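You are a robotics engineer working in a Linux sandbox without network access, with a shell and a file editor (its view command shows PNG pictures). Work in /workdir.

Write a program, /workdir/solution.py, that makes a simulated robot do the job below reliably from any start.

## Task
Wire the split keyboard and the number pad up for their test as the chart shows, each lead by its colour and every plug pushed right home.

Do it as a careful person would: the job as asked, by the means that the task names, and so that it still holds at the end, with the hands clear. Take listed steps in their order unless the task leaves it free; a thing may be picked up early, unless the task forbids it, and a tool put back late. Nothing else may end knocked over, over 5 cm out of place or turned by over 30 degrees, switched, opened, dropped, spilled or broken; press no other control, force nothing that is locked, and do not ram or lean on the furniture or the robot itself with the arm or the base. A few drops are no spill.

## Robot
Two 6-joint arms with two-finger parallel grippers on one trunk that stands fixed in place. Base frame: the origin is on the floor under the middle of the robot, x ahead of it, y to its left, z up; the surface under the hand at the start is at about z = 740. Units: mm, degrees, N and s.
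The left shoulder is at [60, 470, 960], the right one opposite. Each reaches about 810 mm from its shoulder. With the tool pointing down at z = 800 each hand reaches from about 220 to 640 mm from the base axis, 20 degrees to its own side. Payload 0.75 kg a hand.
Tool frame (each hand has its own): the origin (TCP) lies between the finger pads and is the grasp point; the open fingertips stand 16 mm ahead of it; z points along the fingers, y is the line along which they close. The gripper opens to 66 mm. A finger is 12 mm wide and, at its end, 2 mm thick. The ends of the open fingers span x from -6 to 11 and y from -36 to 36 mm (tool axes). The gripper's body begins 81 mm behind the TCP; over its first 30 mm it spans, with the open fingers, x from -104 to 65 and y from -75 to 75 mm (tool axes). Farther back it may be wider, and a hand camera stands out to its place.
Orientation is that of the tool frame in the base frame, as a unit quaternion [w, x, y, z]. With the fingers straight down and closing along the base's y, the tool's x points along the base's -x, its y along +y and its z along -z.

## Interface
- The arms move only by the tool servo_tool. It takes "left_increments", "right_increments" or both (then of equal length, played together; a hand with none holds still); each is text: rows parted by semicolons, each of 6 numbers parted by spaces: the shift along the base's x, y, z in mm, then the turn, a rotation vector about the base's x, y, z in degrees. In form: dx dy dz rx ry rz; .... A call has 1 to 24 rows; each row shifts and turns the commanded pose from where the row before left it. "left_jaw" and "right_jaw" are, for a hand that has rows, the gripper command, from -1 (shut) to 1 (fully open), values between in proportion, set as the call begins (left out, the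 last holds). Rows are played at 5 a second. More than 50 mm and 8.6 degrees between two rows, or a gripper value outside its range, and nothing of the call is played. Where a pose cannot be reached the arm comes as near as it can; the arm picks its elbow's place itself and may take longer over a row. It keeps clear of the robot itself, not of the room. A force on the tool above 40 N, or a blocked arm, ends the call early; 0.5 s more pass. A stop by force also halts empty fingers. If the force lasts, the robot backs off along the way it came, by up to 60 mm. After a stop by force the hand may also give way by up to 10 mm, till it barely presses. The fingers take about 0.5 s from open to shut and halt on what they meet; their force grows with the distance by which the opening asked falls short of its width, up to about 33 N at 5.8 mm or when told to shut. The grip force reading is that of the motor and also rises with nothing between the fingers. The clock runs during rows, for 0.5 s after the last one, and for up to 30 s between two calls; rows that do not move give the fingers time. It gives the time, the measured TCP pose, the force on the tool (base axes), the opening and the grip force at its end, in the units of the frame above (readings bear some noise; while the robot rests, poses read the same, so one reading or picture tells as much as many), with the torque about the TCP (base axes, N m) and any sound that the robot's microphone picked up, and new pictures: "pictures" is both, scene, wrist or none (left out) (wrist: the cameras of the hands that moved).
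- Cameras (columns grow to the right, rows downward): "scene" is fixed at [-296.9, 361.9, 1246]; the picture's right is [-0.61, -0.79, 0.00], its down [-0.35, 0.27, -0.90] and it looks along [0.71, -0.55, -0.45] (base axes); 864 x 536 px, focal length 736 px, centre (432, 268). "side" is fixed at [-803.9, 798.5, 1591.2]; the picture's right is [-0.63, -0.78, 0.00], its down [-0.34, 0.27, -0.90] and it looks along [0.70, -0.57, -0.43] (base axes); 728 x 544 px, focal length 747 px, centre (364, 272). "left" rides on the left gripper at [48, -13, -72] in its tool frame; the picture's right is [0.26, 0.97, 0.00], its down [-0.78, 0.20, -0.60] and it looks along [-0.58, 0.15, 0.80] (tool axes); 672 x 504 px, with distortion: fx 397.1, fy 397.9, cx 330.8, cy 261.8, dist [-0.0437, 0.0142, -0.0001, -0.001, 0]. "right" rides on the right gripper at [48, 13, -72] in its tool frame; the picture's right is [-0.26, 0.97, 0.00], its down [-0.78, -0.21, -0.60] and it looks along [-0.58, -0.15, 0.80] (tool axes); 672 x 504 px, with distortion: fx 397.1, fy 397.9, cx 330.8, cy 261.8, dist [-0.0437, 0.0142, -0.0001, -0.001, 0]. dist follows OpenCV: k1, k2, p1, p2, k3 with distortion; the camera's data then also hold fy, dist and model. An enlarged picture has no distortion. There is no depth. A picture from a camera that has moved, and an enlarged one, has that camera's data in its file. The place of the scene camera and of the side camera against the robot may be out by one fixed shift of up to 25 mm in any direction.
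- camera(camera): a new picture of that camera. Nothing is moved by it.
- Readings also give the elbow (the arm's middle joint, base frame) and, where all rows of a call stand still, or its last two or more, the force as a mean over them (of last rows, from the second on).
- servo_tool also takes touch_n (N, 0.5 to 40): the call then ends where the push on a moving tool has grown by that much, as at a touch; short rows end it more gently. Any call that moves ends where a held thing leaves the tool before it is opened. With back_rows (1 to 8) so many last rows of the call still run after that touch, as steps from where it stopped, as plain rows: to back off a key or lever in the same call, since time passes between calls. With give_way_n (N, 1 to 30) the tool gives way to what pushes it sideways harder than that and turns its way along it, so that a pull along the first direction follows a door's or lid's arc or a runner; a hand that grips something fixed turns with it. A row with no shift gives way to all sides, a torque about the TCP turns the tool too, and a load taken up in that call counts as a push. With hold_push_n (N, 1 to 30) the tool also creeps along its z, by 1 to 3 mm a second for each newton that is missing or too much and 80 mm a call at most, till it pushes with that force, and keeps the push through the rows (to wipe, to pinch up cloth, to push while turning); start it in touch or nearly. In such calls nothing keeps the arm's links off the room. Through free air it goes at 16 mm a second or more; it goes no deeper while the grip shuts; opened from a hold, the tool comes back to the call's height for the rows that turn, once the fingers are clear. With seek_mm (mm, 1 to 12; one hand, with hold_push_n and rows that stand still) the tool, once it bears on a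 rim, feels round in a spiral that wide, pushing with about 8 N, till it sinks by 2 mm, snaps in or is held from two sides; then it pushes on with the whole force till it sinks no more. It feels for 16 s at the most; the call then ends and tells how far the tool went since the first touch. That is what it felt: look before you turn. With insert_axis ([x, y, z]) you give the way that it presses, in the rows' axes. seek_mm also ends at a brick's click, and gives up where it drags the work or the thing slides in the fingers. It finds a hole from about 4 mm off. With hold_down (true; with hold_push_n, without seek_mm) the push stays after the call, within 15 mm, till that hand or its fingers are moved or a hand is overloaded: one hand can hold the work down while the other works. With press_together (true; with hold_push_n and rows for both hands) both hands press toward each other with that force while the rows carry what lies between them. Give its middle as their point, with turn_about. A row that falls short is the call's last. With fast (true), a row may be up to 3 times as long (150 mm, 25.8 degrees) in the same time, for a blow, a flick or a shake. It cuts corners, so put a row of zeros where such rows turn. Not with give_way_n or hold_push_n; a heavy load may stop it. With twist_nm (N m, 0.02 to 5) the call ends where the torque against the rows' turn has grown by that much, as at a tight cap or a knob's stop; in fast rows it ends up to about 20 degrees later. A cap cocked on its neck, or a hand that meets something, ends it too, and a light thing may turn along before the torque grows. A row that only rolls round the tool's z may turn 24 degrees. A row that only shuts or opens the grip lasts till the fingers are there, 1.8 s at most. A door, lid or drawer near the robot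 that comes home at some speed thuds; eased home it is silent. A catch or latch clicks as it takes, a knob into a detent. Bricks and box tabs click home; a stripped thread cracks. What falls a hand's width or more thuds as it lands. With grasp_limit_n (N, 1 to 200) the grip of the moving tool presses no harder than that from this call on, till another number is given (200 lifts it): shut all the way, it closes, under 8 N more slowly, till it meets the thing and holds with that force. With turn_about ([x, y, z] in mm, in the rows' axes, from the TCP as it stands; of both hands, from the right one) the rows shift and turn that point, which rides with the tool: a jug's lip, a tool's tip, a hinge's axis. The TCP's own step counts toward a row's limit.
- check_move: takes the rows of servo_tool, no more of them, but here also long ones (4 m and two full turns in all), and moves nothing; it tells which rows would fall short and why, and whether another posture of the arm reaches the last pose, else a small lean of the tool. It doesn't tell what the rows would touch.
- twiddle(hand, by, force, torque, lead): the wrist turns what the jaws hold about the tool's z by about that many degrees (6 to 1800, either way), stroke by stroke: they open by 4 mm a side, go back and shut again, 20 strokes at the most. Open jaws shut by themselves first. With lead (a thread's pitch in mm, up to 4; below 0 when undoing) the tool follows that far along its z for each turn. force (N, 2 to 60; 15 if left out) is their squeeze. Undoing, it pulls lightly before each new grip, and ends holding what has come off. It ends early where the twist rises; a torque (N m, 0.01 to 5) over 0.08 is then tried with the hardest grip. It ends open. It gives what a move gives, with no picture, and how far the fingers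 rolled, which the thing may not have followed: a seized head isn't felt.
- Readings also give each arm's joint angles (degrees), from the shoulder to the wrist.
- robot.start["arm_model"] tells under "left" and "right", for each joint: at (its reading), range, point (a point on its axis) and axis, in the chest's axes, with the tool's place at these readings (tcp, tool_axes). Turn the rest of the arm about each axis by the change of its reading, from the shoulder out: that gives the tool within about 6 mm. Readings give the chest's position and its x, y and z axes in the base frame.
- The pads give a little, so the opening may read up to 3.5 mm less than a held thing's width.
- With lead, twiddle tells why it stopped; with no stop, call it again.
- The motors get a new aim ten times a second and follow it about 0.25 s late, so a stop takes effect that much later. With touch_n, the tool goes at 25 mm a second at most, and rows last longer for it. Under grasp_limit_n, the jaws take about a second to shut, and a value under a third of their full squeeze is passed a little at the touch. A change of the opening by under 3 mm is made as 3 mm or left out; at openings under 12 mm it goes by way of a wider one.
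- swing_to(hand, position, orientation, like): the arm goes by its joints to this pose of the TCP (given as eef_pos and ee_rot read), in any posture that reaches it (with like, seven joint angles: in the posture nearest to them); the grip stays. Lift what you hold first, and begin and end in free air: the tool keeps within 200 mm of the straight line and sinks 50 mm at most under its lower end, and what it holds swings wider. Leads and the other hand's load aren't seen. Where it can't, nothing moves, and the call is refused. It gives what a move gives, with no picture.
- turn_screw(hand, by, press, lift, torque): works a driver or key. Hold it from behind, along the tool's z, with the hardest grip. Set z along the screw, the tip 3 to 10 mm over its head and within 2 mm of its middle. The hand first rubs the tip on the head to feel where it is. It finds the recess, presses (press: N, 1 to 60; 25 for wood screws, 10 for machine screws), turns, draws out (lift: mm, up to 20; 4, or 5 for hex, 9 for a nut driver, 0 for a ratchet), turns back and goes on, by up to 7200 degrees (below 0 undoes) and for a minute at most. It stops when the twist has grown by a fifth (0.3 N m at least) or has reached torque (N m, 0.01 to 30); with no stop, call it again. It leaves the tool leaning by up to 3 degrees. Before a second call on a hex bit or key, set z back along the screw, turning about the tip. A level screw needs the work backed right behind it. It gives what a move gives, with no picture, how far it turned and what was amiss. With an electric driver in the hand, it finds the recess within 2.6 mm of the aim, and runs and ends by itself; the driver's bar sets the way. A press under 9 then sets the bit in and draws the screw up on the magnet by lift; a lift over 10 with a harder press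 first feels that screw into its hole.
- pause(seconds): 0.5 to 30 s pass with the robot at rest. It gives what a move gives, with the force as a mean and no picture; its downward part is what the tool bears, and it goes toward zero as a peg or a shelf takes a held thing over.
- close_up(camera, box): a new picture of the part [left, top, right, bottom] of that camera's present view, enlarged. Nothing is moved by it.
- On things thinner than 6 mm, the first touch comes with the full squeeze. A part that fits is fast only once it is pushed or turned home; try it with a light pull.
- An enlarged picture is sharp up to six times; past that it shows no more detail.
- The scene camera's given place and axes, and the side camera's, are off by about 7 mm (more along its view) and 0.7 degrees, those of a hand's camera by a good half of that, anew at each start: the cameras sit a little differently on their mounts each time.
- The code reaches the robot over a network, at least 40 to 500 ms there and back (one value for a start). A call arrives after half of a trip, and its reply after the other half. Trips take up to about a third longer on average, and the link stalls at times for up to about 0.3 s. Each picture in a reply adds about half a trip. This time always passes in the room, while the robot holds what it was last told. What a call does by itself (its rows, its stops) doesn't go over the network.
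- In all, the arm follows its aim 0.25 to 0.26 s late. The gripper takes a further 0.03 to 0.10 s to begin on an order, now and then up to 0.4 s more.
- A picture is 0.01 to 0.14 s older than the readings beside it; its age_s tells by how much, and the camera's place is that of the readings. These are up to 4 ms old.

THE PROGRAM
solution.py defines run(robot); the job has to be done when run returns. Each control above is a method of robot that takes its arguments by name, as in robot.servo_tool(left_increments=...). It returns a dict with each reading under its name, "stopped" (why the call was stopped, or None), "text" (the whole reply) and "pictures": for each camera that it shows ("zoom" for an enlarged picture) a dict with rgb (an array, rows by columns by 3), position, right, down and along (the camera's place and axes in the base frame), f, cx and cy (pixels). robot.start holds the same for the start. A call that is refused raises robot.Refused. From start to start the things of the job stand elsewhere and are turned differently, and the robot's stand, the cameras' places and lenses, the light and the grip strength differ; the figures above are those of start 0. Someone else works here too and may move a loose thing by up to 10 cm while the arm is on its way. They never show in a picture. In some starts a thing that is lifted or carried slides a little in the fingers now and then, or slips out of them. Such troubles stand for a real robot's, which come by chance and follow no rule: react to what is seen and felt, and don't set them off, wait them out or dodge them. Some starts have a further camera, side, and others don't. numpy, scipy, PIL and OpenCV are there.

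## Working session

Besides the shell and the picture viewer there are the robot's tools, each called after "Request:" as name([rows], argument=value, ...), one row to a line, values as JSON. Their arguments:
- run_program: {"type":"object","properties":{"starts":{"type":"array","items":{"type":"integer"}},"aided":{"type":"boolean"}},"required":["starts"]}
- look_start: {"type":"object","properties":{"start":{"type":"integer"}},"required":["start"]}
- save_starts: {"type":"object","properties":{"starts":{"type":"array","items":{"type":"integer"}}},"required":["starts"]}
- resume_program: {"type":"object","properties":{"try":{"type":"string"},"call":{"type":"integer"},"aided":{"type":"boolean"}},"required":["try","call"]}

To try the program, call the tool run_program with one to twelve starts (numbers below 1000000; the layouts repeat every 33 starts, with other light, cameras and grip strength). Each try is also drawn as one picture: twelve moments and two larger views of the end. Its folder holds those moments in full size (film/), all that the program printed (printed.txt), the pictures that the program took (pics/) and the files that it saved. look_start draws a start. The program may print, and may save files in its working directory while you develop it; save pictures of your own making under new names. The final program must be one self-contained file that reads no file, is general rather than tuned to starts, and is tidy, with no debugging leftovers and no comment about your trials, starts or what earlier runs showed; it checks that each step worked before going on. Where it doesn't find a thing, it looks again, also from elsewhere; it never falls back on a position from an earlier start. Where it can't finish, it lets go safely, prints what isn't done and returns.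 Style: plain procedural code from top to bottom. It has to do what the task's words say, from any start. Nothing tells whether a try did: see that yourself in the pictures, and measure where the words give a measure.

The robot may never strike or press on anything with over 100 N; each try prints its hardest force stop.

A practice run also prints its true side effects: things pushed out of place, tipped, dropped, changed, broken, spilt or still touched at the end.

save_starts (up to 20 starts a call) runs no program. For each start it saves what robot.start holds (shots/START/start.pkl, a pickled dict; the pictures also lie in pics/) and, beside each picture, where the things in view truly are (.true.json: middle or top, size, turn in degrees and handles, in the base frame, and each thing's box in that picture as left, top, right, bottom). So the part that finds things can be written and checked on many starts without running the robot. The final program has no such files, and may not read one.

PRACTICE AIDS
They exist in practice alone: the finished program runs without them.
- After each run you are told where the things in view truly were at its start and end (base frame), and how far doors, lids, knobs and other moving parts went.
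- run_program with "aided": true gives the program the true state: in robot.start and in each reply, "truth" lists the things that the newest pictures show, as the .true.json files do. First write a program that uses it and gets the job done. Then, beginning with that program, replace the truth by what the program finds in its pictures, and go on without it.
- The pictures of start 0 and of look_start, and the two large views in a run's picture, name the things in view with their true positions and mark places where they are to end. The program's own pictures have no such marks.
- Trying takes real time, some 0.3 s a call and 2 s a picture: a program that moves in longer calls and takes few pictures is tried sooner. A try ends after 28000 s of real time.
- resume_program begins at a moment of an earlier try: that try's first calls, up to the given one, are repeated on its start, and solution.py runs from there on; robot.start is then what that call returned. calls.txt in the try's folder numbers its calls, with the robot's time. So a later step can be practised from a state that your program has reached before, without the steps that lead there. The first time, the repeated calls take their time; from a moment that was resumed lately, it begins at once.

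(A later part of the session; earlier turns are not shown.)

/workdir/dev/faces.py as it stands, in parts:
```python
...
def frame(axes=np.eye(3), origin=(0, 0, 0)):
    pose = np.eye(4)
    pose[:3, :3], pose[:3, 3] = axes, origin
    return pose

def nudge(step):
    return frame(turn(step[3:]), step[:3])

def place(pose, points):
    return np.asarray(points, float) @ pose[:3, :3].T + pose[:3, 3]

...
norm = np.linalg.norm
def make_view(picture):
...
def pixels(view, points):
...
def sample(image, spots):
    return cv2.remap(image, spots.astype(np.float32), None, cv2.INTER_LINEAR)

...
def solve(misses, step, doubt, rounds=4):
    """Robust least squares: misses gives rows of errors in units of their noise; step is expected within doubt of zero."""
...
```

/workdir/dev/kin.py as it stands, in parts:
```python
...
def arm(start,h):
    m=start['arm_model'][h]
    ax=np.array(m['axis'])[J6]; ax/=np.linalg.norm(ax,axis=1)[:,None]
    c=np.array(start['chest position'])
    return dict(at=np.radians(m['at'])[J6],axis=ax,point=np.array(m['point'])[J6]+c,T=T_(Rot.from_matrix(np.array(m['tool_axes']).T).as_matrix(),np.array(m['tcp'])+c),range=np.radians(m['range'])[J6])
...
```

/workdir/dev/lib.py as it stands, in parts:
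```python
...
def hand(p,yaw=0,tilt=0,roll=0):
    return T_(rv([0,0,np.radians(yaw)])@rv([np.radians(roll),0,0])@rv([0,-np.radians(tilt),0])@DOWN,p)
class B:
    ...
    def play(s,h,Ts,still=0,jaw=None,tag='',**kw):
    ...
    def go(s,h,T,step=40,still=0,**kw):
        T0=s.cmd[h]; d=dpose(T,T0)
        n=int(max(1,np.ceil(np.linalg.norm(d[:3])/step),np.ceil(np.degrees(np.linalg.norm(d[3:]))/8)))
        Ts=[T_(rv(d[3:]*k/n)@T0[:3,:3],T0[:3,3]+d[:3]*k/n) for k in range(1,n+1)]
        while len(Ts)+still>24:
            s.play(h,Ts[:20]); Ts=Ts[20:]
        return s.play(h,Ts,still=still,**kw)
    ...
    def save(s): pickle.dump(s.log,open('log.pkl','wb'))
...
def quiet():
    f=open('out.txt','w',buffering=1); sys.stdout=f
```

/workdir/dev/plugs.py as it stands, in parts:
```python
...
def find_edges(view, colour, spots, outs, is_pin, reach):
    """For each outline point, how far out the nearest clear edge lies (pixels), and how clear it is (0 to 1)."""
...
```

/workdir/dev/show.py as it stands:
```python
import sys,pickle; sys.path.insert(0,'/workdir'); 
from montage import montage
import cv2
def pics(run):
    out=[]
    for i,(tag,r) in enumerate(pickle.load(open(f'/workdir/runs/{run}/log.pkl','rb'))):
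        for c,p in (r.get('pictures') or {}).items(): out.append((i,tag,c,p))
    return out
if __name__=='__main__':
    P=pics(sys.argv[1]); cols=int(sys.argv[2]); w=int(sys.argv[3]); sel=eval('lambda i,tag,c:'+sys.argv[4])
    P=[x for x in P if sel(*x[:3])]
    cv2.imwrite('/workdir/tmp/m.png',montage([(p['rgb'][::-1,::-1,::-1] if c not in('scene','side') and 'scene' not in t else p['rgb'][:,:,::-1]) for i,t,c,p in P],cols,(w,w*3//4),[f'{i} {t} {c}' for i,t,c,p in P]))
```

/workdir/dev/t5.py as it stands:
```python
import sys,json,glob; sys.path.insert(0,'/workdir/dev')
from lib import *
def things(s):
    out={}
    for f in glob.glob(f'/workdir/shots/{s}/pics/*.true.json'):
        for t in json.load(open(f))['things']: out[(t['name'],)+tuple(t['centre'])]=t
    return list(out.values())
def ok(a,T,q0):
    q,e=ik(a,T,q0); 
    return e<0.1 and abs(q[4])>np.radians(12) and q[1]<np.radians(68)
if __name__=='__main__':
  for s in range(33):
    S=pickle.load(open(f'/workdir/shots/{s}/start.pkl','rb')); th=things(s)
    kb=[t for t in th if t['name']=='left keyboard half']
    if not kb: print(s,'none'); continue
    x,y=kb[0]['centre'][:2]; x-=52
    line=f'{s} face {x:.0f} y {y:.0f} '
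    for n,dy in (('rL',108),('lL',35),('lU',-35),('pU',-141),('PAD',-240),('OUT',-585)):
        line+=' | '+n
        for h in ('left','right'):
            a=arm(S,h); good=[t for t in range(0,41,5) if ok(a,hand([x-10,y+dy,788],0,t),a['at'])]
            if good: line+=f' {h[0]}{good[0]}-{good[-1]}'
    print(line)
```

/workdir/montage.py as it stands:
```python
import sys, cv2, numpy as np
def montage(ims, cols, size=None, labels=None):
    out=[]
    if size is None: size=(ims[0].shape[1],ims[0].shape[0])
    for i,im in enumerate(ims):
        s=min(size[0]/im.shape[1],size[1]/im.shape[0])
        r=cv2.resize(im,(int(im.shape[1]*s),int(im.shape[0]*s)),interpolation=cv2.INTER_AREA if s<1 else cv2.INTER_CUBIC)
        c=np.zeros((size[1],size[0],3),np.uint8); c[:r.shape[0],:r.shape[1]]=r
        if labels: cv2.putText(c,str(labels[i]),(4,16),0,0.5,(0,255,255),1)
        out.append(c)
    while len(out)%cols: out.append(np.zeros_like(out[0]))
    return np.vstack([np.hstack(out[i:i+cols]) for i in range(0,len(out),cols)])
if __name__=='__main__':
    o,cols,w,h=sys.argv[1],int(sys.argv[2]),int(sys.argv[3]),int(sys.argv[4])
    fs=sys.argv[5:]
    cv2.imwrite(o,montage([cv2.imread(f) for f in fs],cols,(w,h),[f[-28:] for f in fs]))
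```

View /workdir/tmp/m.png

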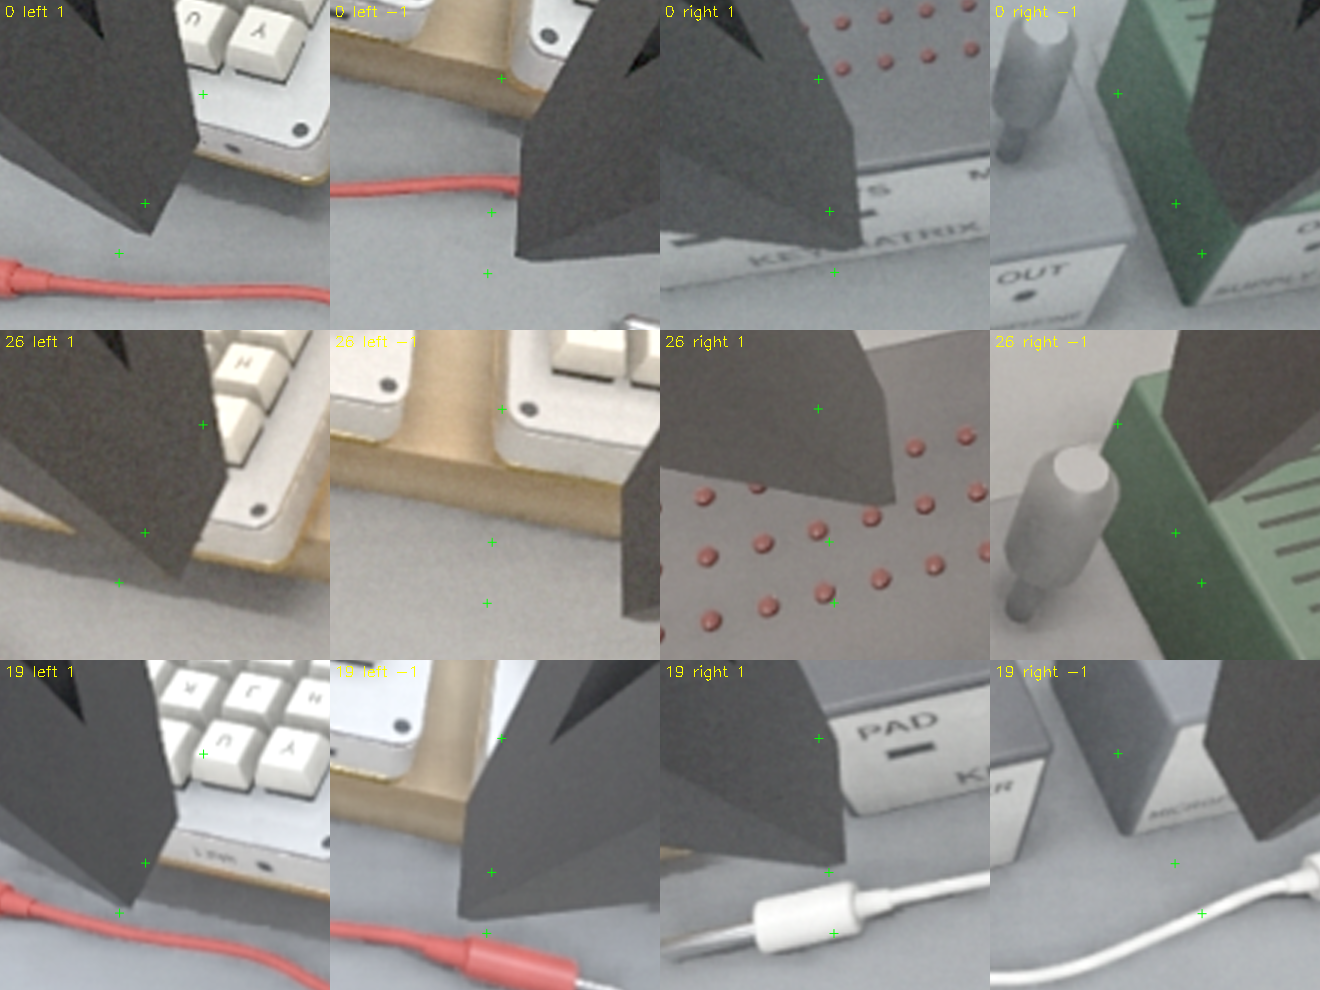

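```bash
cd /workdir; cat > dev/t11.py <<'E'
import sys; sys.path.insert(0,'/workdir/dev')
from t7 import *
from kin import pose as rpose
x=dict(xb=-2.5,xc=7.5,ax=-3.,dx=4.,dy=8.,t=2.)
def segs(x,w):
    out=[]
    for s in (1,-1):
        A=(x['xb']+x['ax'],s*w,-4);B=(x['xb'],s*w,16);C=(x['xc'],s*w,16);C2=(x['xc'],s*(w+x['t']),16);D=(x['xc']+x['dx'],s*(w+x['t']+x['dy']),-4)
        for a,b in ((A,B),(B,C),(C2,D)): out.append((np.array(a,float),np.array(b,float),s))
    return out
def pts(v,T,x,w):
    P=[];O=[]
    for a,b,s in segs(x,w):
        u=np.linspace(.1,.9,12)[:,None]; P.append(a+(b-a)*u); e=np.diff(pixels(v,place(T,[a,b])),axis=0)[0]; e/=norm(e); O.append(np.tile(s*np.array([-e[1],e[0]]),(12,1)))
    return np.vstack(P),np.vstack(O)
V=[]
for s in range(33):
  S=pickle.load(open(f'/workdir/shots/{s}/start.pkl','rb'))
  for h in ('left','right'): V.append([make_view(S['pictures'][h]),rpose(S,h),S[h+'_width']/2,None,(s,h)])
doubt=np.r_[3.5,3.5,3.5,np.radians([.35]*3)]
def coarse(v,T,w):
    P,O=pts(v,T,x,w); g=np.mgrid[-10:10.1:1,-10:10.1:1,-10:10.1:2].reshape(3,-1).T
    sp=pixels(v,place(T,P[None]+g[:,None])); L=np.log(v['soft'].mean(2)+8)
    sc=np.clip(sample(L,sp+3*O)-sample(L,sp-3*O),-.3,.3).mean(1)-(g**2).sum(1)*1e-4
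    return np.r_[g[sc.argmax()],0,0,0]
def posed(v,T,st):
    piv=frame(origin=place(inverse(T),v['pose'][:3,3])); return T@piv@nudge(st)@inverse(piv)
for it in range(10):
    keys=list(x); H=np.eye(len(keys))*2; g=np.zeros(len(keys)); Q=[]
    for e in V:
        v,T,w,st,_=e
        if it in(0,4): st=coarse(v,T,w)
        for reach in ((8,5) if it<4 else (4,3)):
            P,O=pts(v,posed(v,T,st),x,w); sp=pixels(v,place(posed(v,T,st),P))
            off,cl=find_edges(v,'black',sp,O,np.zeros(len(P),bool),reach); tg=sp+O*off[:,None]
            f=lambda st,x=x: ((pixels(v,place(posed(v,T,st),pts(v,T,x,w)[0]))-tg)*O).sum(1,keepdims=True)*cl[:,None]/(reach/6)
            st=solve(f,st,doubt,2)
        e[3]=st; r=f(st)[:,0]; W=1/(1+r**2/4); Q.append(np.mean(cl*(abs(r)<1)))
        Jd=np.stack([(f(st,{**x,k:x[k]+.01})[:,0]-r)/.01 for k in keys],1); Jp=np.stack([(f(st+.001*u)[:,0]-r)/.001 for u in np.diag(doubt)],1)
        Hp=Jp.T*W@Jp+np.eye(6); C=Jd.T*W@Jp
        H+=Jd.T*W@Jd-C@np.linalg.solve(Hp,C.T); g+=Jd.T*W@r-C@np.linalg.solve(Hp,Jp.T*W@r+st/doubt)
    for k,d in zip(keys,-np.linalg.solve(H,g)): x[k]+=d
    A=np.array([e[3] for e in V])
    if it%3==0: print({k:round(float(a),2) for k,a in x.items()},'q %.2f min %.2f'%(np.mean(Q),np.min(Q)),'mean',A[:,:3].mean(0),'std',A[:,:3].std(0),np.degrees(A[:,3:].std(0)))
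print(np.round(Q,1)); print('near-side shift', np.sort(np.round([e[3][1]*(1 if e[4][1]=='left' else -1) for e in V],1)))
ims=[]
for e in [V[k] for k in np.argsort(Q)[[0,1,2,30]]]:
    v,T,w,st,_=e; im=cv2.resize(np.clip((v['rgb'][:,:,::-1]/255.)**0.6*300,0,255).astype(np.uint8),None,fx=2,fy=2)
    for s in pixels(v,place(posed(v,T,st),pts(v,T,x,w)[0])): cv2.circle(im,tuple(np.int32(s*2+.5)),1,(0,255,0),-1)
    ims.append(im[::-1,::-1][330:760,200:1150])
cv2.imwrite('/workdir/tmp/m.png',montage(ims,2,(950,430),['']*4))
E
python3 dev/t11.py
```

```text
{'xb': -4.47, 'xc': 5.97, 'ax': -2.48, 'dx': 4.51, 'dy': 7.38, 't': 1.82} q 0.18 min 0.05 mean [-2.74  1.04 -0.28] std [6.56 6.8  5.45] [0.26 0.13 0.35]
{'xb': -8.37, 'xc': 3.55, 'ax': -0.61, 'dx': 5.51, 'dy': 6.24, 't': 0.9} q 0.20 min 0.06 mean [-0.95  1.07 -1.3 ] std [7.31 6.89 6.07] [0.33 0.21 0.54]
{'xb': -14.47, 'xc': -2.22, 'ax': 1.06, 'dx': 6.73, 'dy': 4.44, 't': 1.4} q 0.17 min 0.04 mean [-2.91 -0.1  -1.47] std [7.03 6.17 5.73] [0.32 0.23 0.39]
{'xb': -19.25, 'xc': -6.51, 'ax': 2.35, 'dx': 7.52, 'dy': 3.41, 't': 1.29} q 0.16 min 0.02 mean [-2.18 -0.09 -2.47] std [7.85 6.21 5.81] [0.46 0.21 0.34]
[0.4 0.1 0.3 0.  0.1 0.2 0.2 0.2 0.2 0.1 0.2 0.2 0.1 0.1 0.3 0.1 0.3 0.1 0.1 0.1 0.3 0.2 0.1 0.2 0.1 0.1 0.3 0.  0.3 0.2 0.3 0.1 0.1 0.1 0.1 0.3 0.1 0.2 0.4 0.1 0.3 0.  0.2 0.2 0.2 0.2 0.3 0.1 0.1
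 0.1 0.2 0.3 0.3 0.2 0.1 0.1 0.2 0.1 0.1 0.1 0.1 0.1 0.1 0.3 0.3 0.1]
near-side shift [-11.4 -11.3 -10.6 -10.5 -10.2  -9.9  -9.7  -9.3  -9.2  -8.8  -8.8  -8.7  -8.6  -8.1  -7.8  -7.5  -6.7  -6.4  -6.1  -6.1  -5.4  -5.2  -4.7  -4.2  -4.   -3.8  -3.4  -2.8  -2.7  -2.4  -2.4  -2.2  -2.1
  -1.6  -1.6  -1.2  -1.2  -0.9  -0.7   0.2   0.8   0.9   0.9   1.    1.8   2.    2.1   2.4   2.6   3.1   3.6   3.9   3.9   4.3   4.6   5.2   5.9   6.1   6.2   7.4   8.    8.3   8.3   8.7   9.    9.7]
```

View /workdir/tmp/m.png

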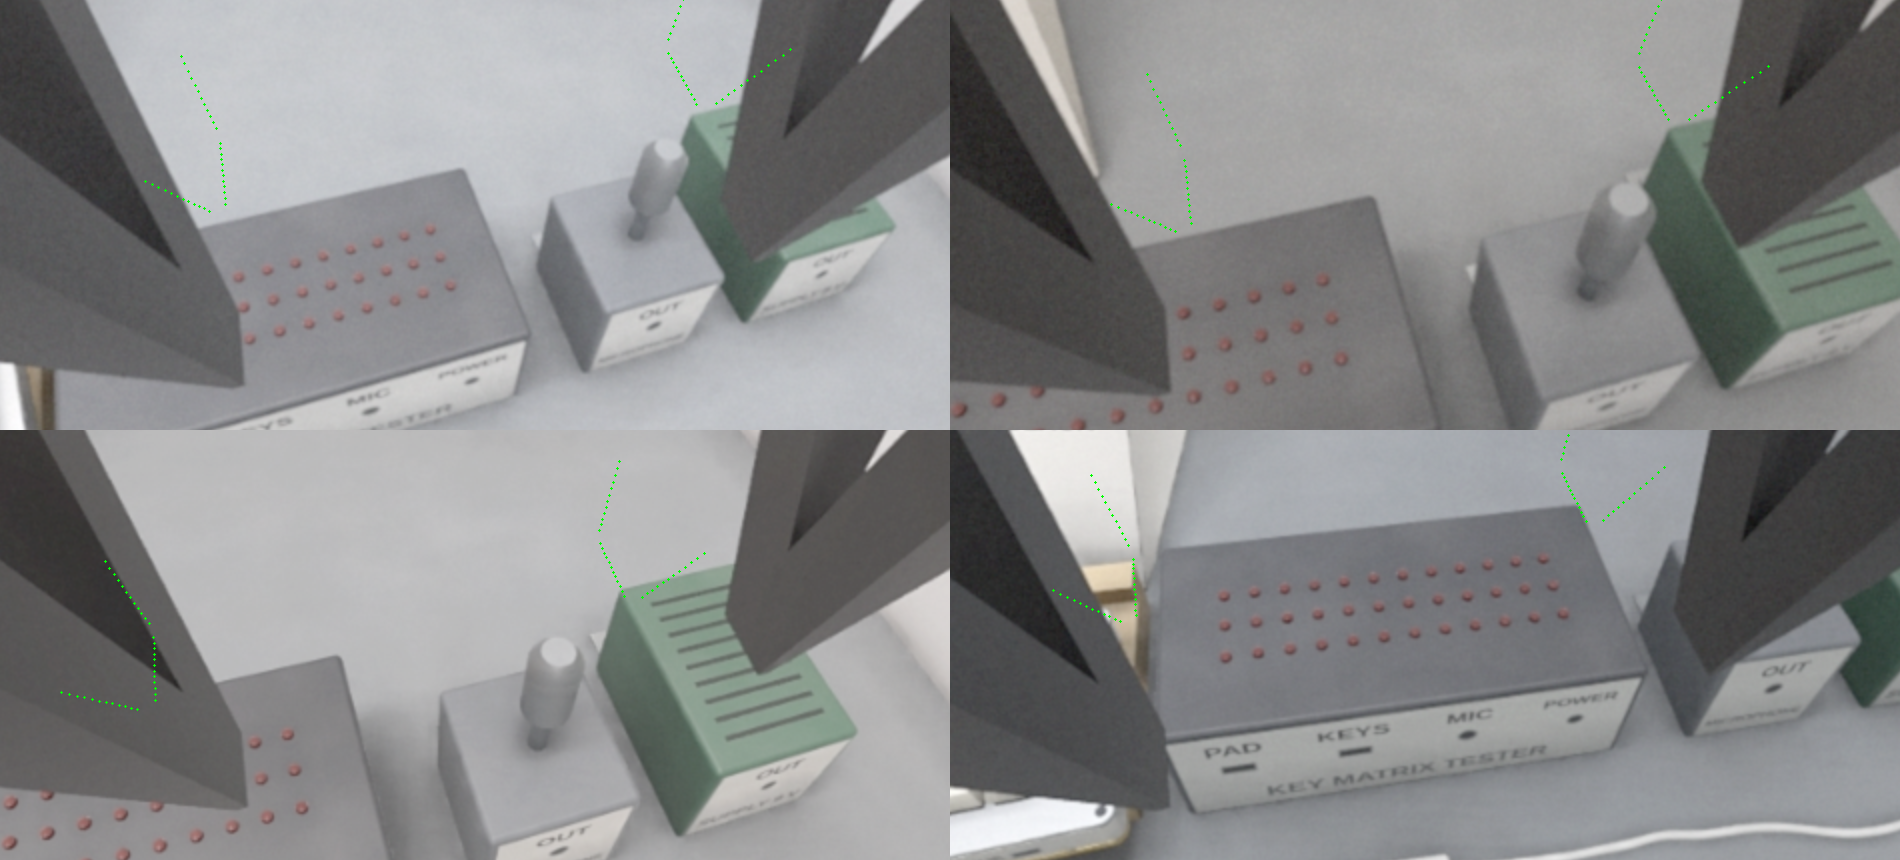

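```bash
cd /workdir; sed -i 's/s\*np.array(\[-e\[1\],e\[0\]\])/-s*np.array([-e[1],e[0]])/; s/^print(np.round(Q,1)); //' dev/t11.py; python3 dev/t11.py
```

```text
{'xb': -2.44, 'xc': 8.5, 'ax': -3.27, 'dx': 4.75, 'dy': 6.41, 't': -1.37} q 0.85 min 0.66 mean [ 0.49 -0.29  1.36] std [3.22 2.64 4.3 ] [0.76 0.14 0.35]
{'xb': -2.02, 'xc': 8.86, 'ax': -3.37, 'dx': 4.77, 'dy': 7.11, 't': -1.96} q 0.88 min 0.67 mean [ 0.09 -0.28  1.09] std [3.   2.53 4.33] [0.65 0.18 0.3 ]
{'xb': -2.1, 'xc': 8.7, 'ax': -3.34, 'dx': 4.87, 'dy': 6.66, 't': -1.54} q 0.83 min 0.61 mean [-0.02 -0.23  1.21] std [2.95 2.62 4.36] [0.94 0.25 0.26]
{'xb': -2.11, 'xc': 8.69, 'ax': -3.33, 'dx': 4.87, 'dy': 6.66, 't': -1.54} q 0.83 min 0.61 mean [ 0.01 -0.23  1.21] std [2.95 2.62 4.36] [0.94 0.25 0.26]
near-side shift [-7.7 -7.  -6.9 -6.2 -5.  -4.2 -4.1 -3.9 -3.9 -3.9 -3.5 -3.4 -3.3 -3.2 -2.9 -2.5 -2.4 -2.4 -2.2 -2.1 -2.1 -1.8 -1.7 -1.6 -1.6 -1.3 -1.3 -1.2 -1.2 -1.2 -1.1 -1.  -1.  -0.9 -0.8 -0.7 -0.7 -0.6 -0.4
 -0.4 -0.3 -0.3 -0.2 -0.1  0.   0.   0.   0.2  0.3  0.5  0.5  0.7  0.8  0.9  0.9  1.   1.   1.1  1.2  1.4  1.4  2.1  2.2  2.8  3.   3.1]
```

View /workdir/tmp/m.png

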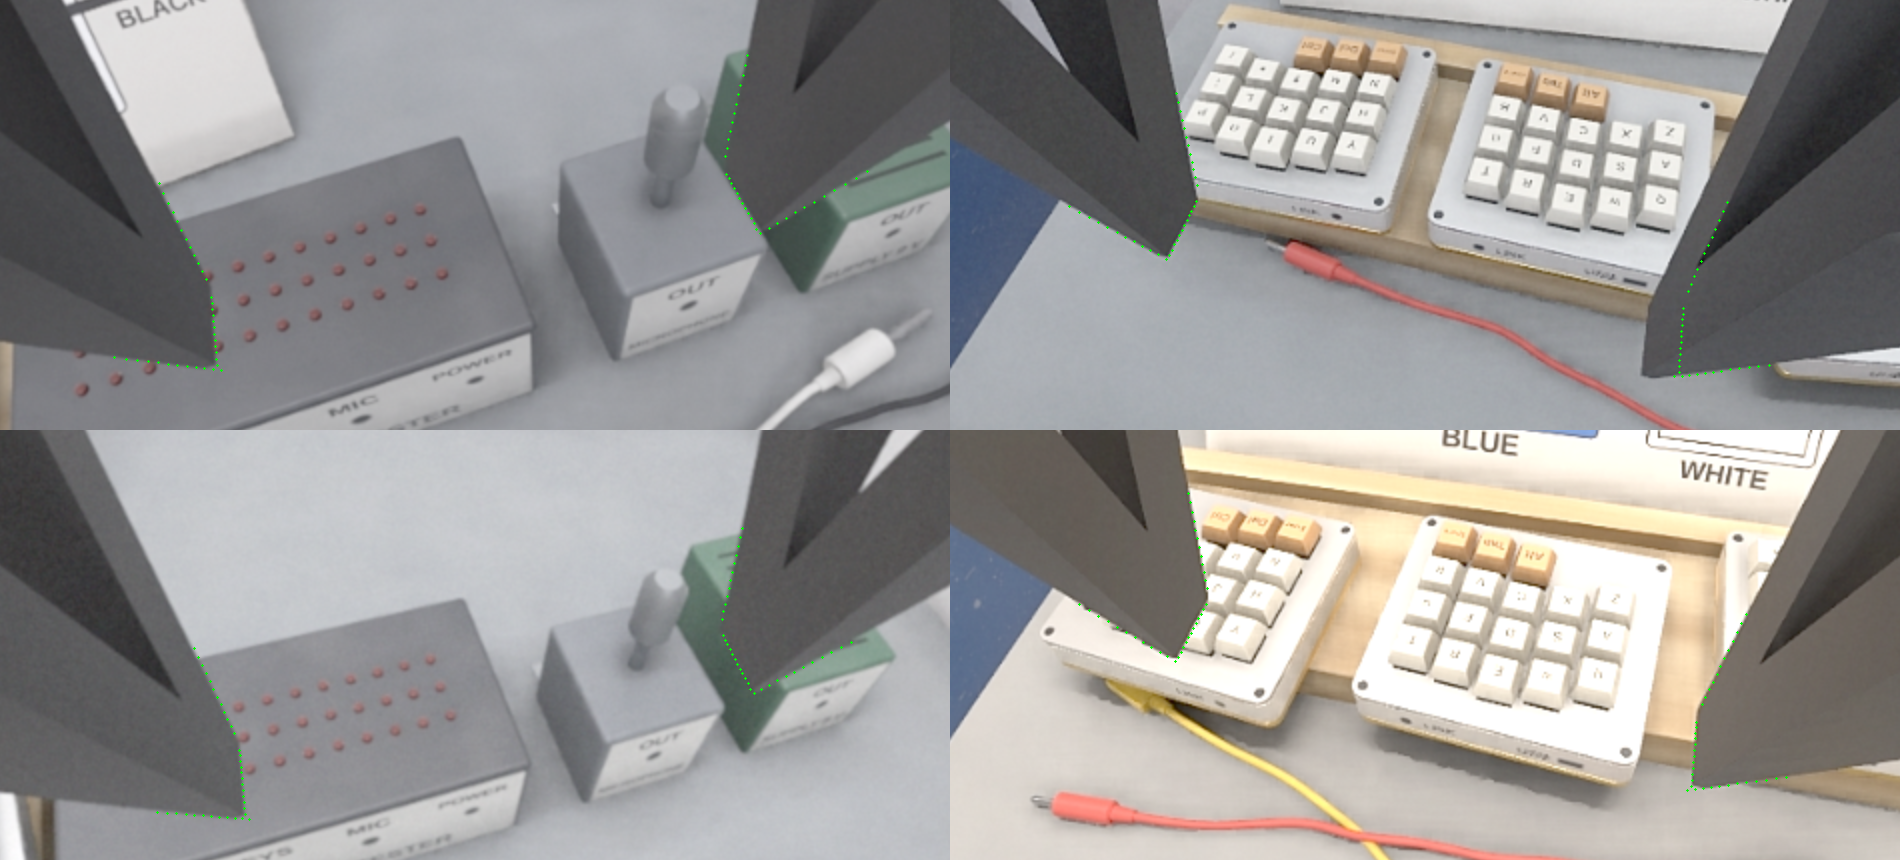

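```bash
cd /workdir; python3 - <<'E'
s=open('dev/t11.py').read()
s=s.replace("x=dict(xb=-2.5,xc=7.5,ax=-3.,dx=4.,dy=8.,t=2.)","x=dict(xb=-2.3,xc=8.,ax=-3.3,dx=4.8,dy=7.,t=0.5,ay=0.,zb=16.,cy=0.)")
s=s.replace("A=(x['xb']+x['ax'],s*w,-4);B=(x['xb'],s*w,16);C=(x['xc'],s*w,16)","A=(x['xb']+x['ax'],s*(w+x['ay']),-4);B=(x['xb'],s*w,x['zb']);C=(x['xc'],s*(w+x['cy']),16)")
s=s.replace("g=np.mgrid[-10:10.1:1,-10:10.1:1,-10:10.1:2].reshape(3,-1).T","g=np.mgrid[-10:10.1:.8,-10:10.1:.8,-16:16.1:2].reshape(3,-1).T@(inverse(T)@v['pose'])[:3,:3].T")
s=s.replace("np.clip(sample(L,sp+3*O)-sample(L,sp-3*O),-.3,.3).mean(1)-(g**2).sum(1)*1e-4","np.clip(sample(L,sp+3*O)-sample(L,sp-3*O),-.2,.2).mean(1)")
s=s.replace("H=np.eye(len(keys))*2","H=np.eye(len(keys))*5")
open('dev/t11.py','w').write(s)
E
python3 dev/t11.py
```

```text
{'xb': -2.11, 'xc': 7.79, 'ax': -5.97, 'dx': 4.44, 'dy': 7.6, 't': 1.65, 'ay': 1.42, 'zb': 15.73, 'cy': 0.16} q 0.89 min 0.68 mean [-0.18 -0.25  1.02] std [3.1  2.62 4.55] [0.7  0.17 0.23]
{'xb': -2.06, 'xc': 7.65, 'ax': -6.98, 'dx': 4.28, 'dy': 7.97, 't': 2.41, 'ay': 1.92, 'zb': 15.85, 'cy': 0.12} q 0.93 min 0.76 mean [-0.04 -0.23  1.21] std [3.25 2.7  4.56] [0.16 0.13 0.23]
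{'xb': -2.12, 'xc': 7.64, 'ax': -6.9, 'dx': 4.22, 'dy': 8.09, 't': 2.09, 'ay': 1.89, 'zb': 15.71, 'cy': 0.17} q 0.92 min 0.52 mean [-0.02 -0.19  1.44] std [3.29 2.69 4.7 ] [0.2  0.18 0.24]
{'xb': -2.13, 'xc': 7.63, 'ax': -6.89, 'dx': 4.23, 'dy': 8.09, 't': 2.09, 'ay': 1.88, 'zb': 15.71, 'cy': 0.17} q 0.91 min 0.52 mean [-0.   -0.19  1.44] std [3.29 2.69 4.7 ] [0.2  0.18 0.24]
near-side shift [-7.2 -6.1 -5.9 -5.  -3.9 -2.9 -2.9 -2.9 -2.8 -2.4 -2.4 -2.1 -1.8 -1.8 -1.7 -1.1 -0.9 -0.7 -0.5 -0.5 -0.2 -0.2 -0.1 -0.  -0.   0.2  0.3  0.3  0.3  0.4  0.4  0.5  0.6  0.8  0.9  1.   1.1  1.2  1.3
  1.3  1.3  1.4  1.4  1.6  1.6  1.6  1.8  1.8  1.8  2.1  2.2  2.6  2.6  2.7  2.8  2.8  2.9  2.9  3.   3.5  4.   4.   5.   5.1  5.1  5.2]
```

```bash
cd /workdir; cat > dev/t12.py <<'E'
import sys; sys.path.insert(0,'/workdir/dev')
from t5 import *
for s in range(33):
    th=things(s); kb=[t for t in th if t['name']=='left keyboard half']
    if not kb: print(s,'none'); continue
    x,y=kb[0]['centre'][:2]; x-=52; line=f'{s} f{x:.0f} y{y:.0f}:'
    for t in sorted(th,key=lambda t:t['name']):
        if 'lead' in t['name']:
            c=np.array(t['corners'])[:2]; c=c[np.argsort(-c[:,1])]
            if (x-c[:,0]).min()<62: line+=f" {t['name'].split()[0]} "+' '.join(f"({x-p[0]:.0f},{p[1]-y:.0f})" for p in c)
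    print(line)
E
python3 dev/t12.py
```

```text
0 f470 y25: red (62,160) (21,-97) white (55,-190) (55,-190)
1 f470 y75: red (4,197) (4,197) white (74,-214) (52,-483)
2 f463 y75: red (58,178) (6,-77) white (61,-309) (61,-309)
3 f470 y75: blue (114,-26) (56,-462) red (13,96) (13,96) white (41,-328) (41,-328)
4 f517 y19: black (30,-170) (15,-477) red (33,166) (33,166) white (39,-291) (39,-291)
5 none
6 f503 y73: black (29,-301) (29,-301) red (15,126) (6,-134) white (73,-251) (30,-517)
7 f464 y82: white (60,-256) (60,-256) yellow (56,79) (56,79)
8 f454 y69: red (16,172) (16,172) white (31,-205) (31,-205)
9 f559 y75:
10 f494 y75: red (7,174) (5,-86) white (17,-328) (17,-328)
11 f520 y25: blue (58,182) (58,182) red (17,132) (17,132) white (58,-290) (58,-290)
12 f448 y77: black (79,-228) (32,-534) red (54,153) (20,-105) white (46,-332) (7,-599) yellow (0,163) (0,163)
13 f469 y72: black (37,-319) (37,-319)
14 f459 y73: black (-1,-335) (-1,-335) red (34,203) (34,203) white (43,-200) (38,-469)
15 f465 y81: black (55,-337) (49,-647) red (11,192) (11,192) white (88,-261) (37,-526)
16 f446 y76: black (134,-305) (60,-606) red (-7,184) (-7,184) white (18,-232) (10,-501) yellow (134,-14) (42,-289)
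17 f462 y72: black (9,-321) (9,-321) red (109,201) (57,-54)
18 f518 y70: red (19,179) (8,-81) white (57,-222) (44,-491)
19 f470 y75: red (30,185) (30,185) white (30,-215) (30,-215)
20 f470 y75: white (54,-221) (54,-221)
21 f462 y74: red (57,113) (13,-143) white (52,-281) (27,-550)
22 f467 y82:
23 f463 y73: blue (166,203) (58,-224) red (51,156) (51,156) white (35,-161) (32,-431)
24 f470 y25: black (51,-323) (51,-323) red (44,193) (44,193)
25 none
26 f470 y75: black (49,-339) (49,-339) red (54,162) (54,162) white (91,-247) (60,-515)
27 f470 y75: blue (105,92) (49,-345) white (96,-266) (40,-530)
28 f443 y74: black (27,-304) (27,-304) red (54,167) (11,-89)
29 none
30 f401 y74: red (3,63) (3,63) white (67,-328) (5,-591)
31 f493 y25: red (49,143) (-14,-109) white (64,-266) (30,-534) yellow (40,52) (30,-237)
32 f447 y76: red (37,171) (37,171) white (23,-323) (23,-323) yellow (84,187) (52,-102)
```

```bash
cd /workdir; python3 - <<'E'
import sys,pickle; sys.path.insert(0,'dev')
from plugs import *
from montage import montage
from t5 import things
ims=[];lab=[]
for s in (1,10,12,16,30,31,14,17,5,25,29,6):
    S=pickle.load(open(f'shots/{s}/start.pkl','rb'))
    p=S['pictures']['scene']; v=make_view(p)
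    kb=[t for t in things(s) if t['name']=='left keyboard half']; x,y=kb[0]['centre'][:2] if kb else (522,75)
    c=pixels(v,[[x-130,y+230,740],[x-130,y-650,740],[x+30,y+230,800],[x+30,y-650,800]])
    lo=np.maximum(c.min(0)-10,0).astype(int); hi=(c.max(0)+10).astype(int)
    im=p['rgb'][lo[1]:hi[1],lo[0]:hi[0],::-1]; ims.append(im); lab.append(str(s))
cv2.imwrite('tmp/m.png',montage(ims,2,(900,400),lab))
E
```

```text
(no output)
```

View /workdir/tmp/m.png

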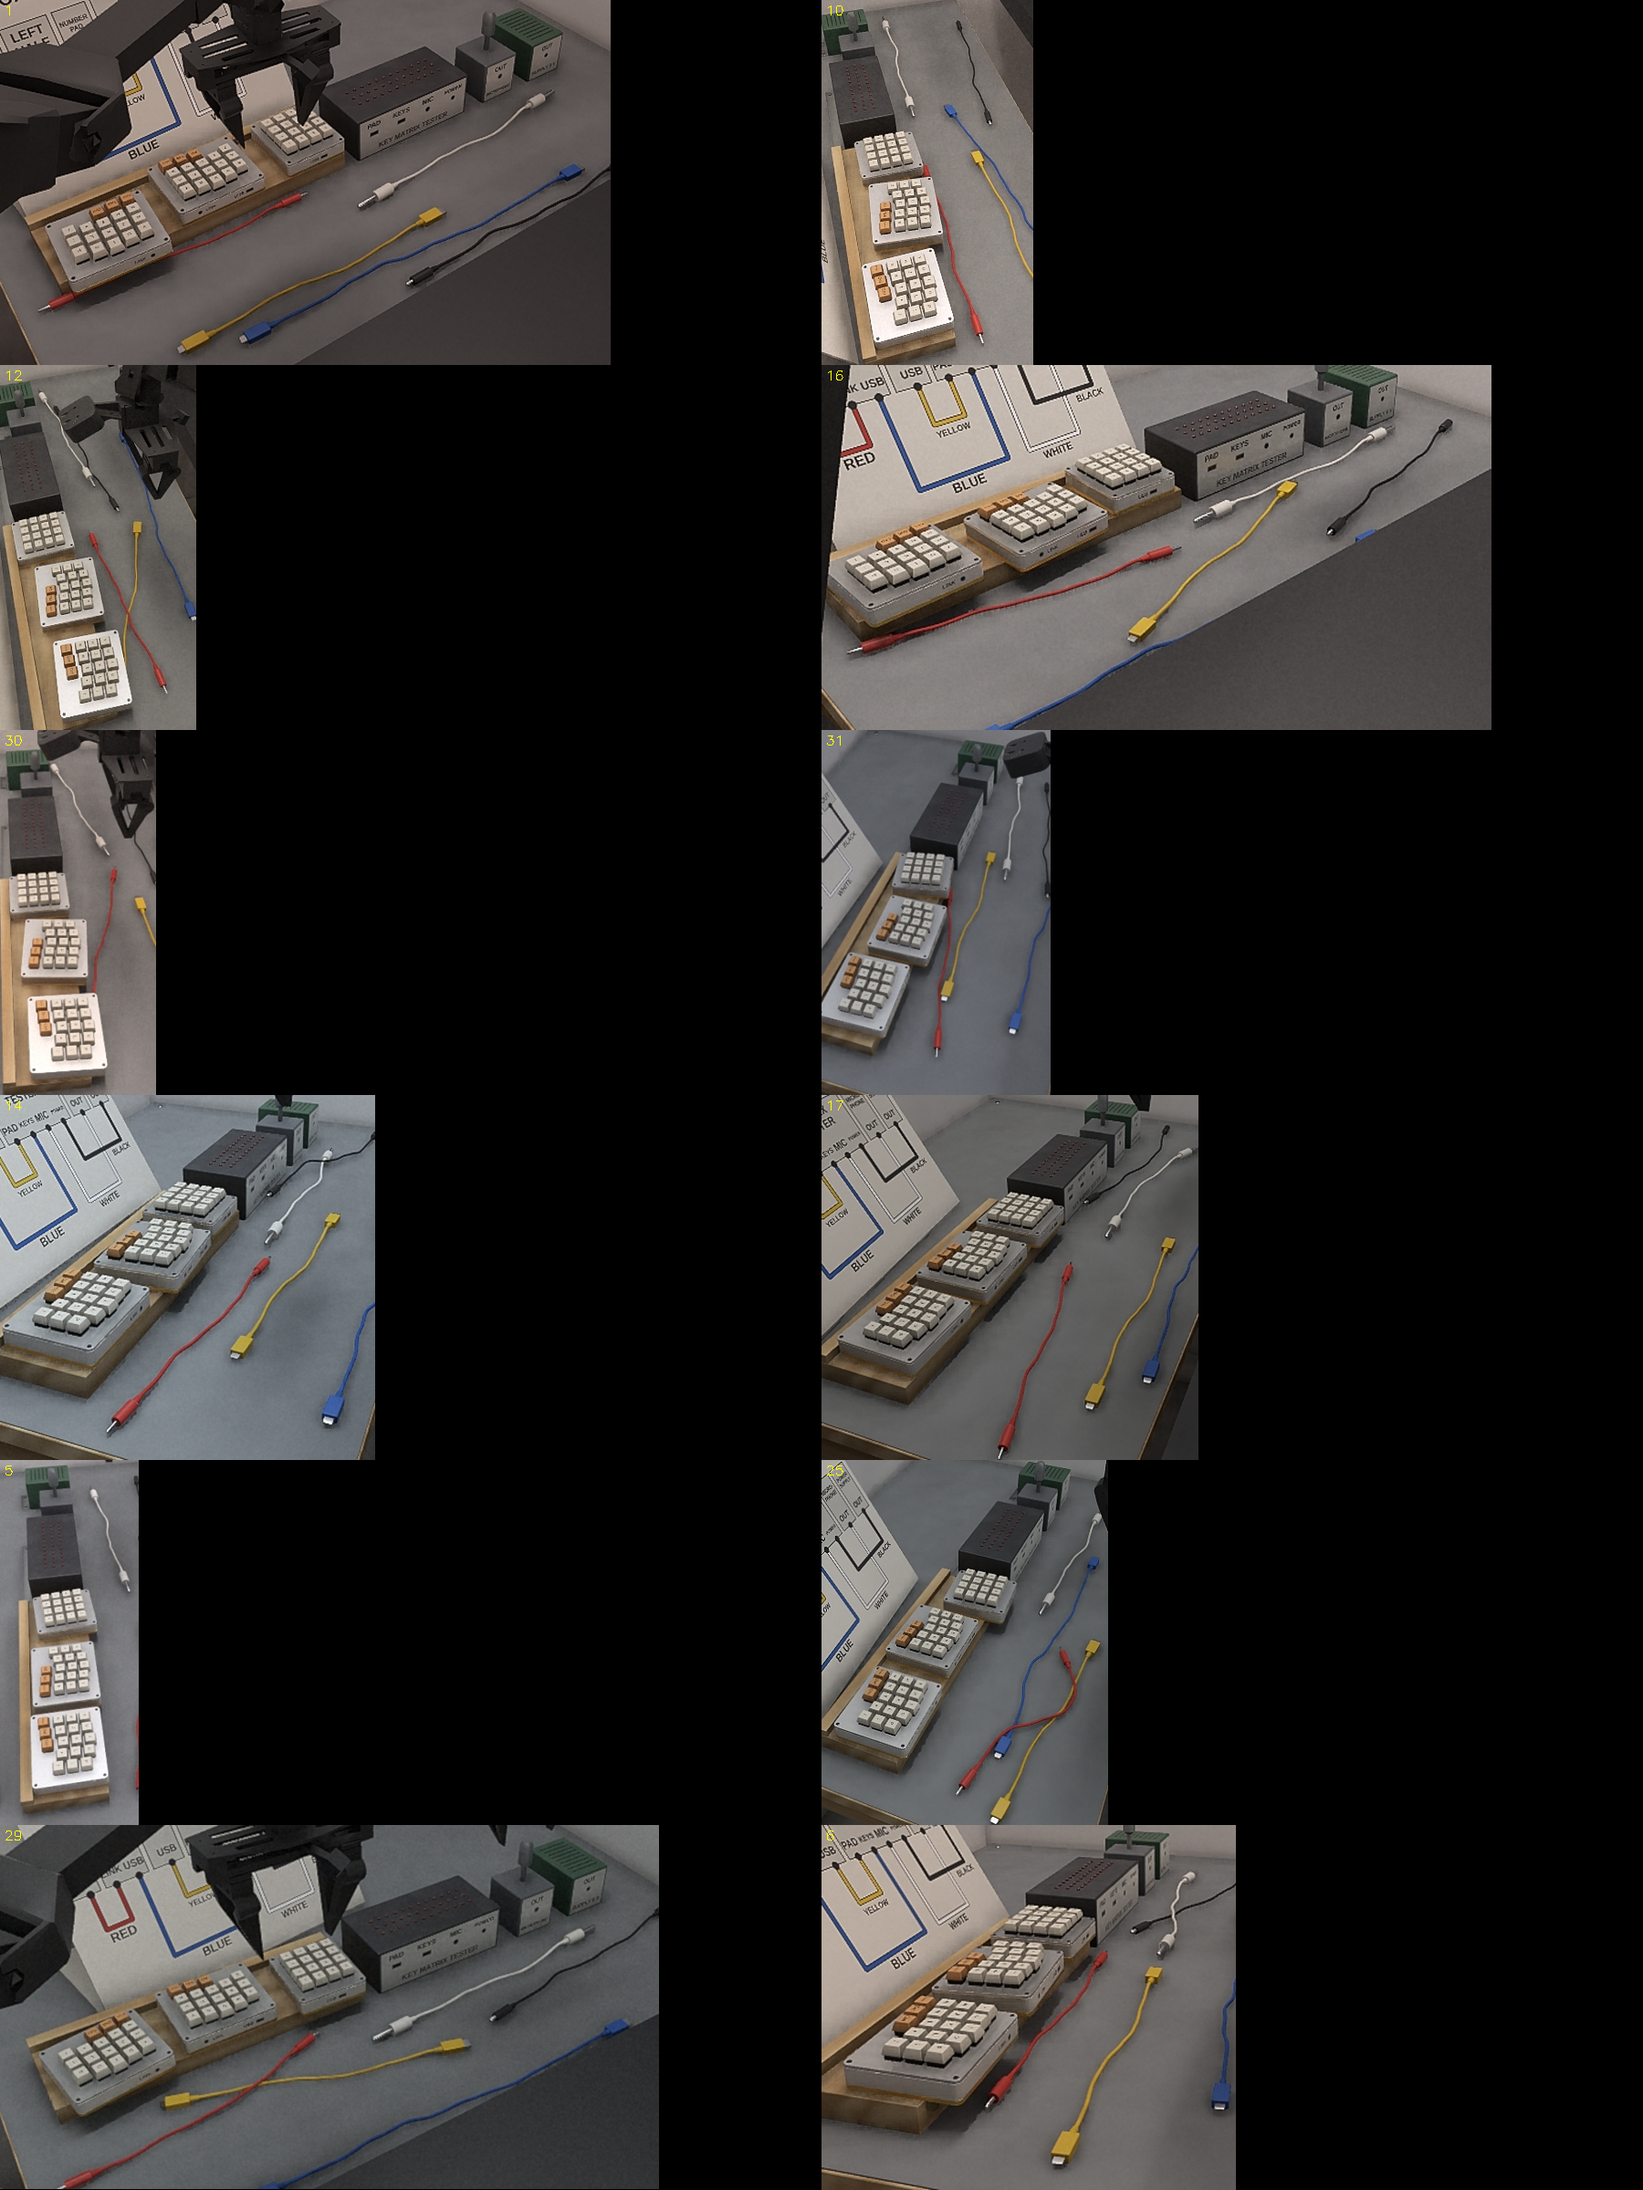

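```bash
cd /workdir
cat > solution.py <<'E'
import sys; sys.path.insert(0,'/workdir/dev')
from lib import *
def run(robot):
    quiet(); b=B(robot)
    try: main(b)
    finally: b.save()
def main(b):
    kb=[t for t in b.truth.values() if t['name']=='left keyboard half'][0]['centre']
    x=kb[0]-52; y=kb[1]
    h='right'; a=b.arm[h]
    T=hand([x-45,y-315,795],0,20)
    b.go(h,hand([x-80,y-315,900],0,20),jaw=-1); b.go(h,T,still=2,tag='base')
    def show(tag,r): print('   ',tag,np.array(r[h+'_eef_pos']),r[h+'_joint angles'],r.get(h+'_mean force'),r[h+'_ft_torque'])
    for d in ([0,0,-1],[0,1,0],[1,0,0]):
        T=b.cmd[h].copy(); T[:3,3]+=np.array(d)*8; show('lead',b.play(h,[T],still=2))
        for k in range(12):
            T=T.copy(); T[:3,3]+=np.array(d)*0.3; show('step%s'%d,b.play(h,[T],still=2))
    for k in range(14):
        T=T.copy(); T[0,3]+=4; r=b.play(h,[T],still=2,tag='push'); show('push',r)
        if r['stopped'] or np.linalg.norm(r[h+'_mean force'])>30: break
    b.go(h,hand([x-80,y-315,795],0,20),step=10); b.go(h,hand([x-100,y-315,950],0,20))
E
```

```text
(no output)
```

Request:
run_program(starts=[0], aided=true)

```text
start 0: the program ran to its end; ended at 70 s after 54 calls; force stops 0; side effects: none; picture: runs/008_start0/film.png
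truly, at the start (base frame, mm): red test lead middle [428.0, 57.0, 743.0]; red small jack plug middle [404.0, 209.0, 745.0], turned 9.0 degrees; red small jack plug middle [453.0, -95.0, 745.0], turned -171.0 degrees; blue test lead middle [278.0, -84.0, 742.0]; blue narrow usb plug middle [271.0, 155.0, 744.0], turned 7.0 degrees; yellow test lead middle [315.0, 58.0, 743.0]; yellow narrow usb plug middle [278.0, 219.0, 744.0], turned 15.0 degrees; yellow wide usb plug middle [351.0, -105.0, 745.0], turned -167.0 degrees; white test lead middle [411.0, -300.0, 743.0]; white large jack plug middle [416.0, -133.0, 747.0], turned -2.0 degrees; white large jack plug middle [407.0, -467.0, 747.0], turned 178.0 degrees; black test lead middle [295.0, -406.0, 743.0]; black power plug middle [298.0, -230.0, 746.0], turned -1.0 degrees; black power plug middle [294.0, -583.0, 746.0], turned 179.0 degrees; left keyboard half middle [522.0, 25.0, 786.0], turned 90.0 degrees; number pad middle [517.0, -106.0, 786.0], turned 88.0 degrees
truly, at the end (base frame, mm): red test lead middle [428.0, 57.0, 743.0]; red small jack plug middle [404.0, 209.0, 745.0], turned 9.0 degrees; red small jack plug middle [453.0, -95.0, 745.0], turned -171.0 degrees; blue test lead middle [278.0, -84.0, 742.0]; blue narrow usb plug middle [271.0, 155.0, 744.0], turned 7.0 degrees; yellow test lead middle [315.0, 58.0, 743.0]; yellow narrow usb plug middle [278.0, 219.0, 744.0], turned 15.0 degrees; yellow wide usb plug middle [351.0, -105.0, 745.0], turned -167.0 degrees; white test lead middle [411.0, -300.0, 743.0]; white large jack plug middle [416.0, -133.0, 747.0], turned -2.0 degrees; white large jack plug middle [407.0, -467.0, 747.0], turned 178.0 degrees; black test lead middle [295.0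, -406.0, 743.0]; black power plug middle [298.0, -230.0, 746.0], turned -1.0 degrees; black power plug middle [294.0, -583.0, 746.0], turned 179.0 degrees; left keyboard half middle [522.0, 25.0, 786.0], turned 90.0 degrees; number pad middle [517.0, -106.0, 786.0], turned 88.0 degrees
```

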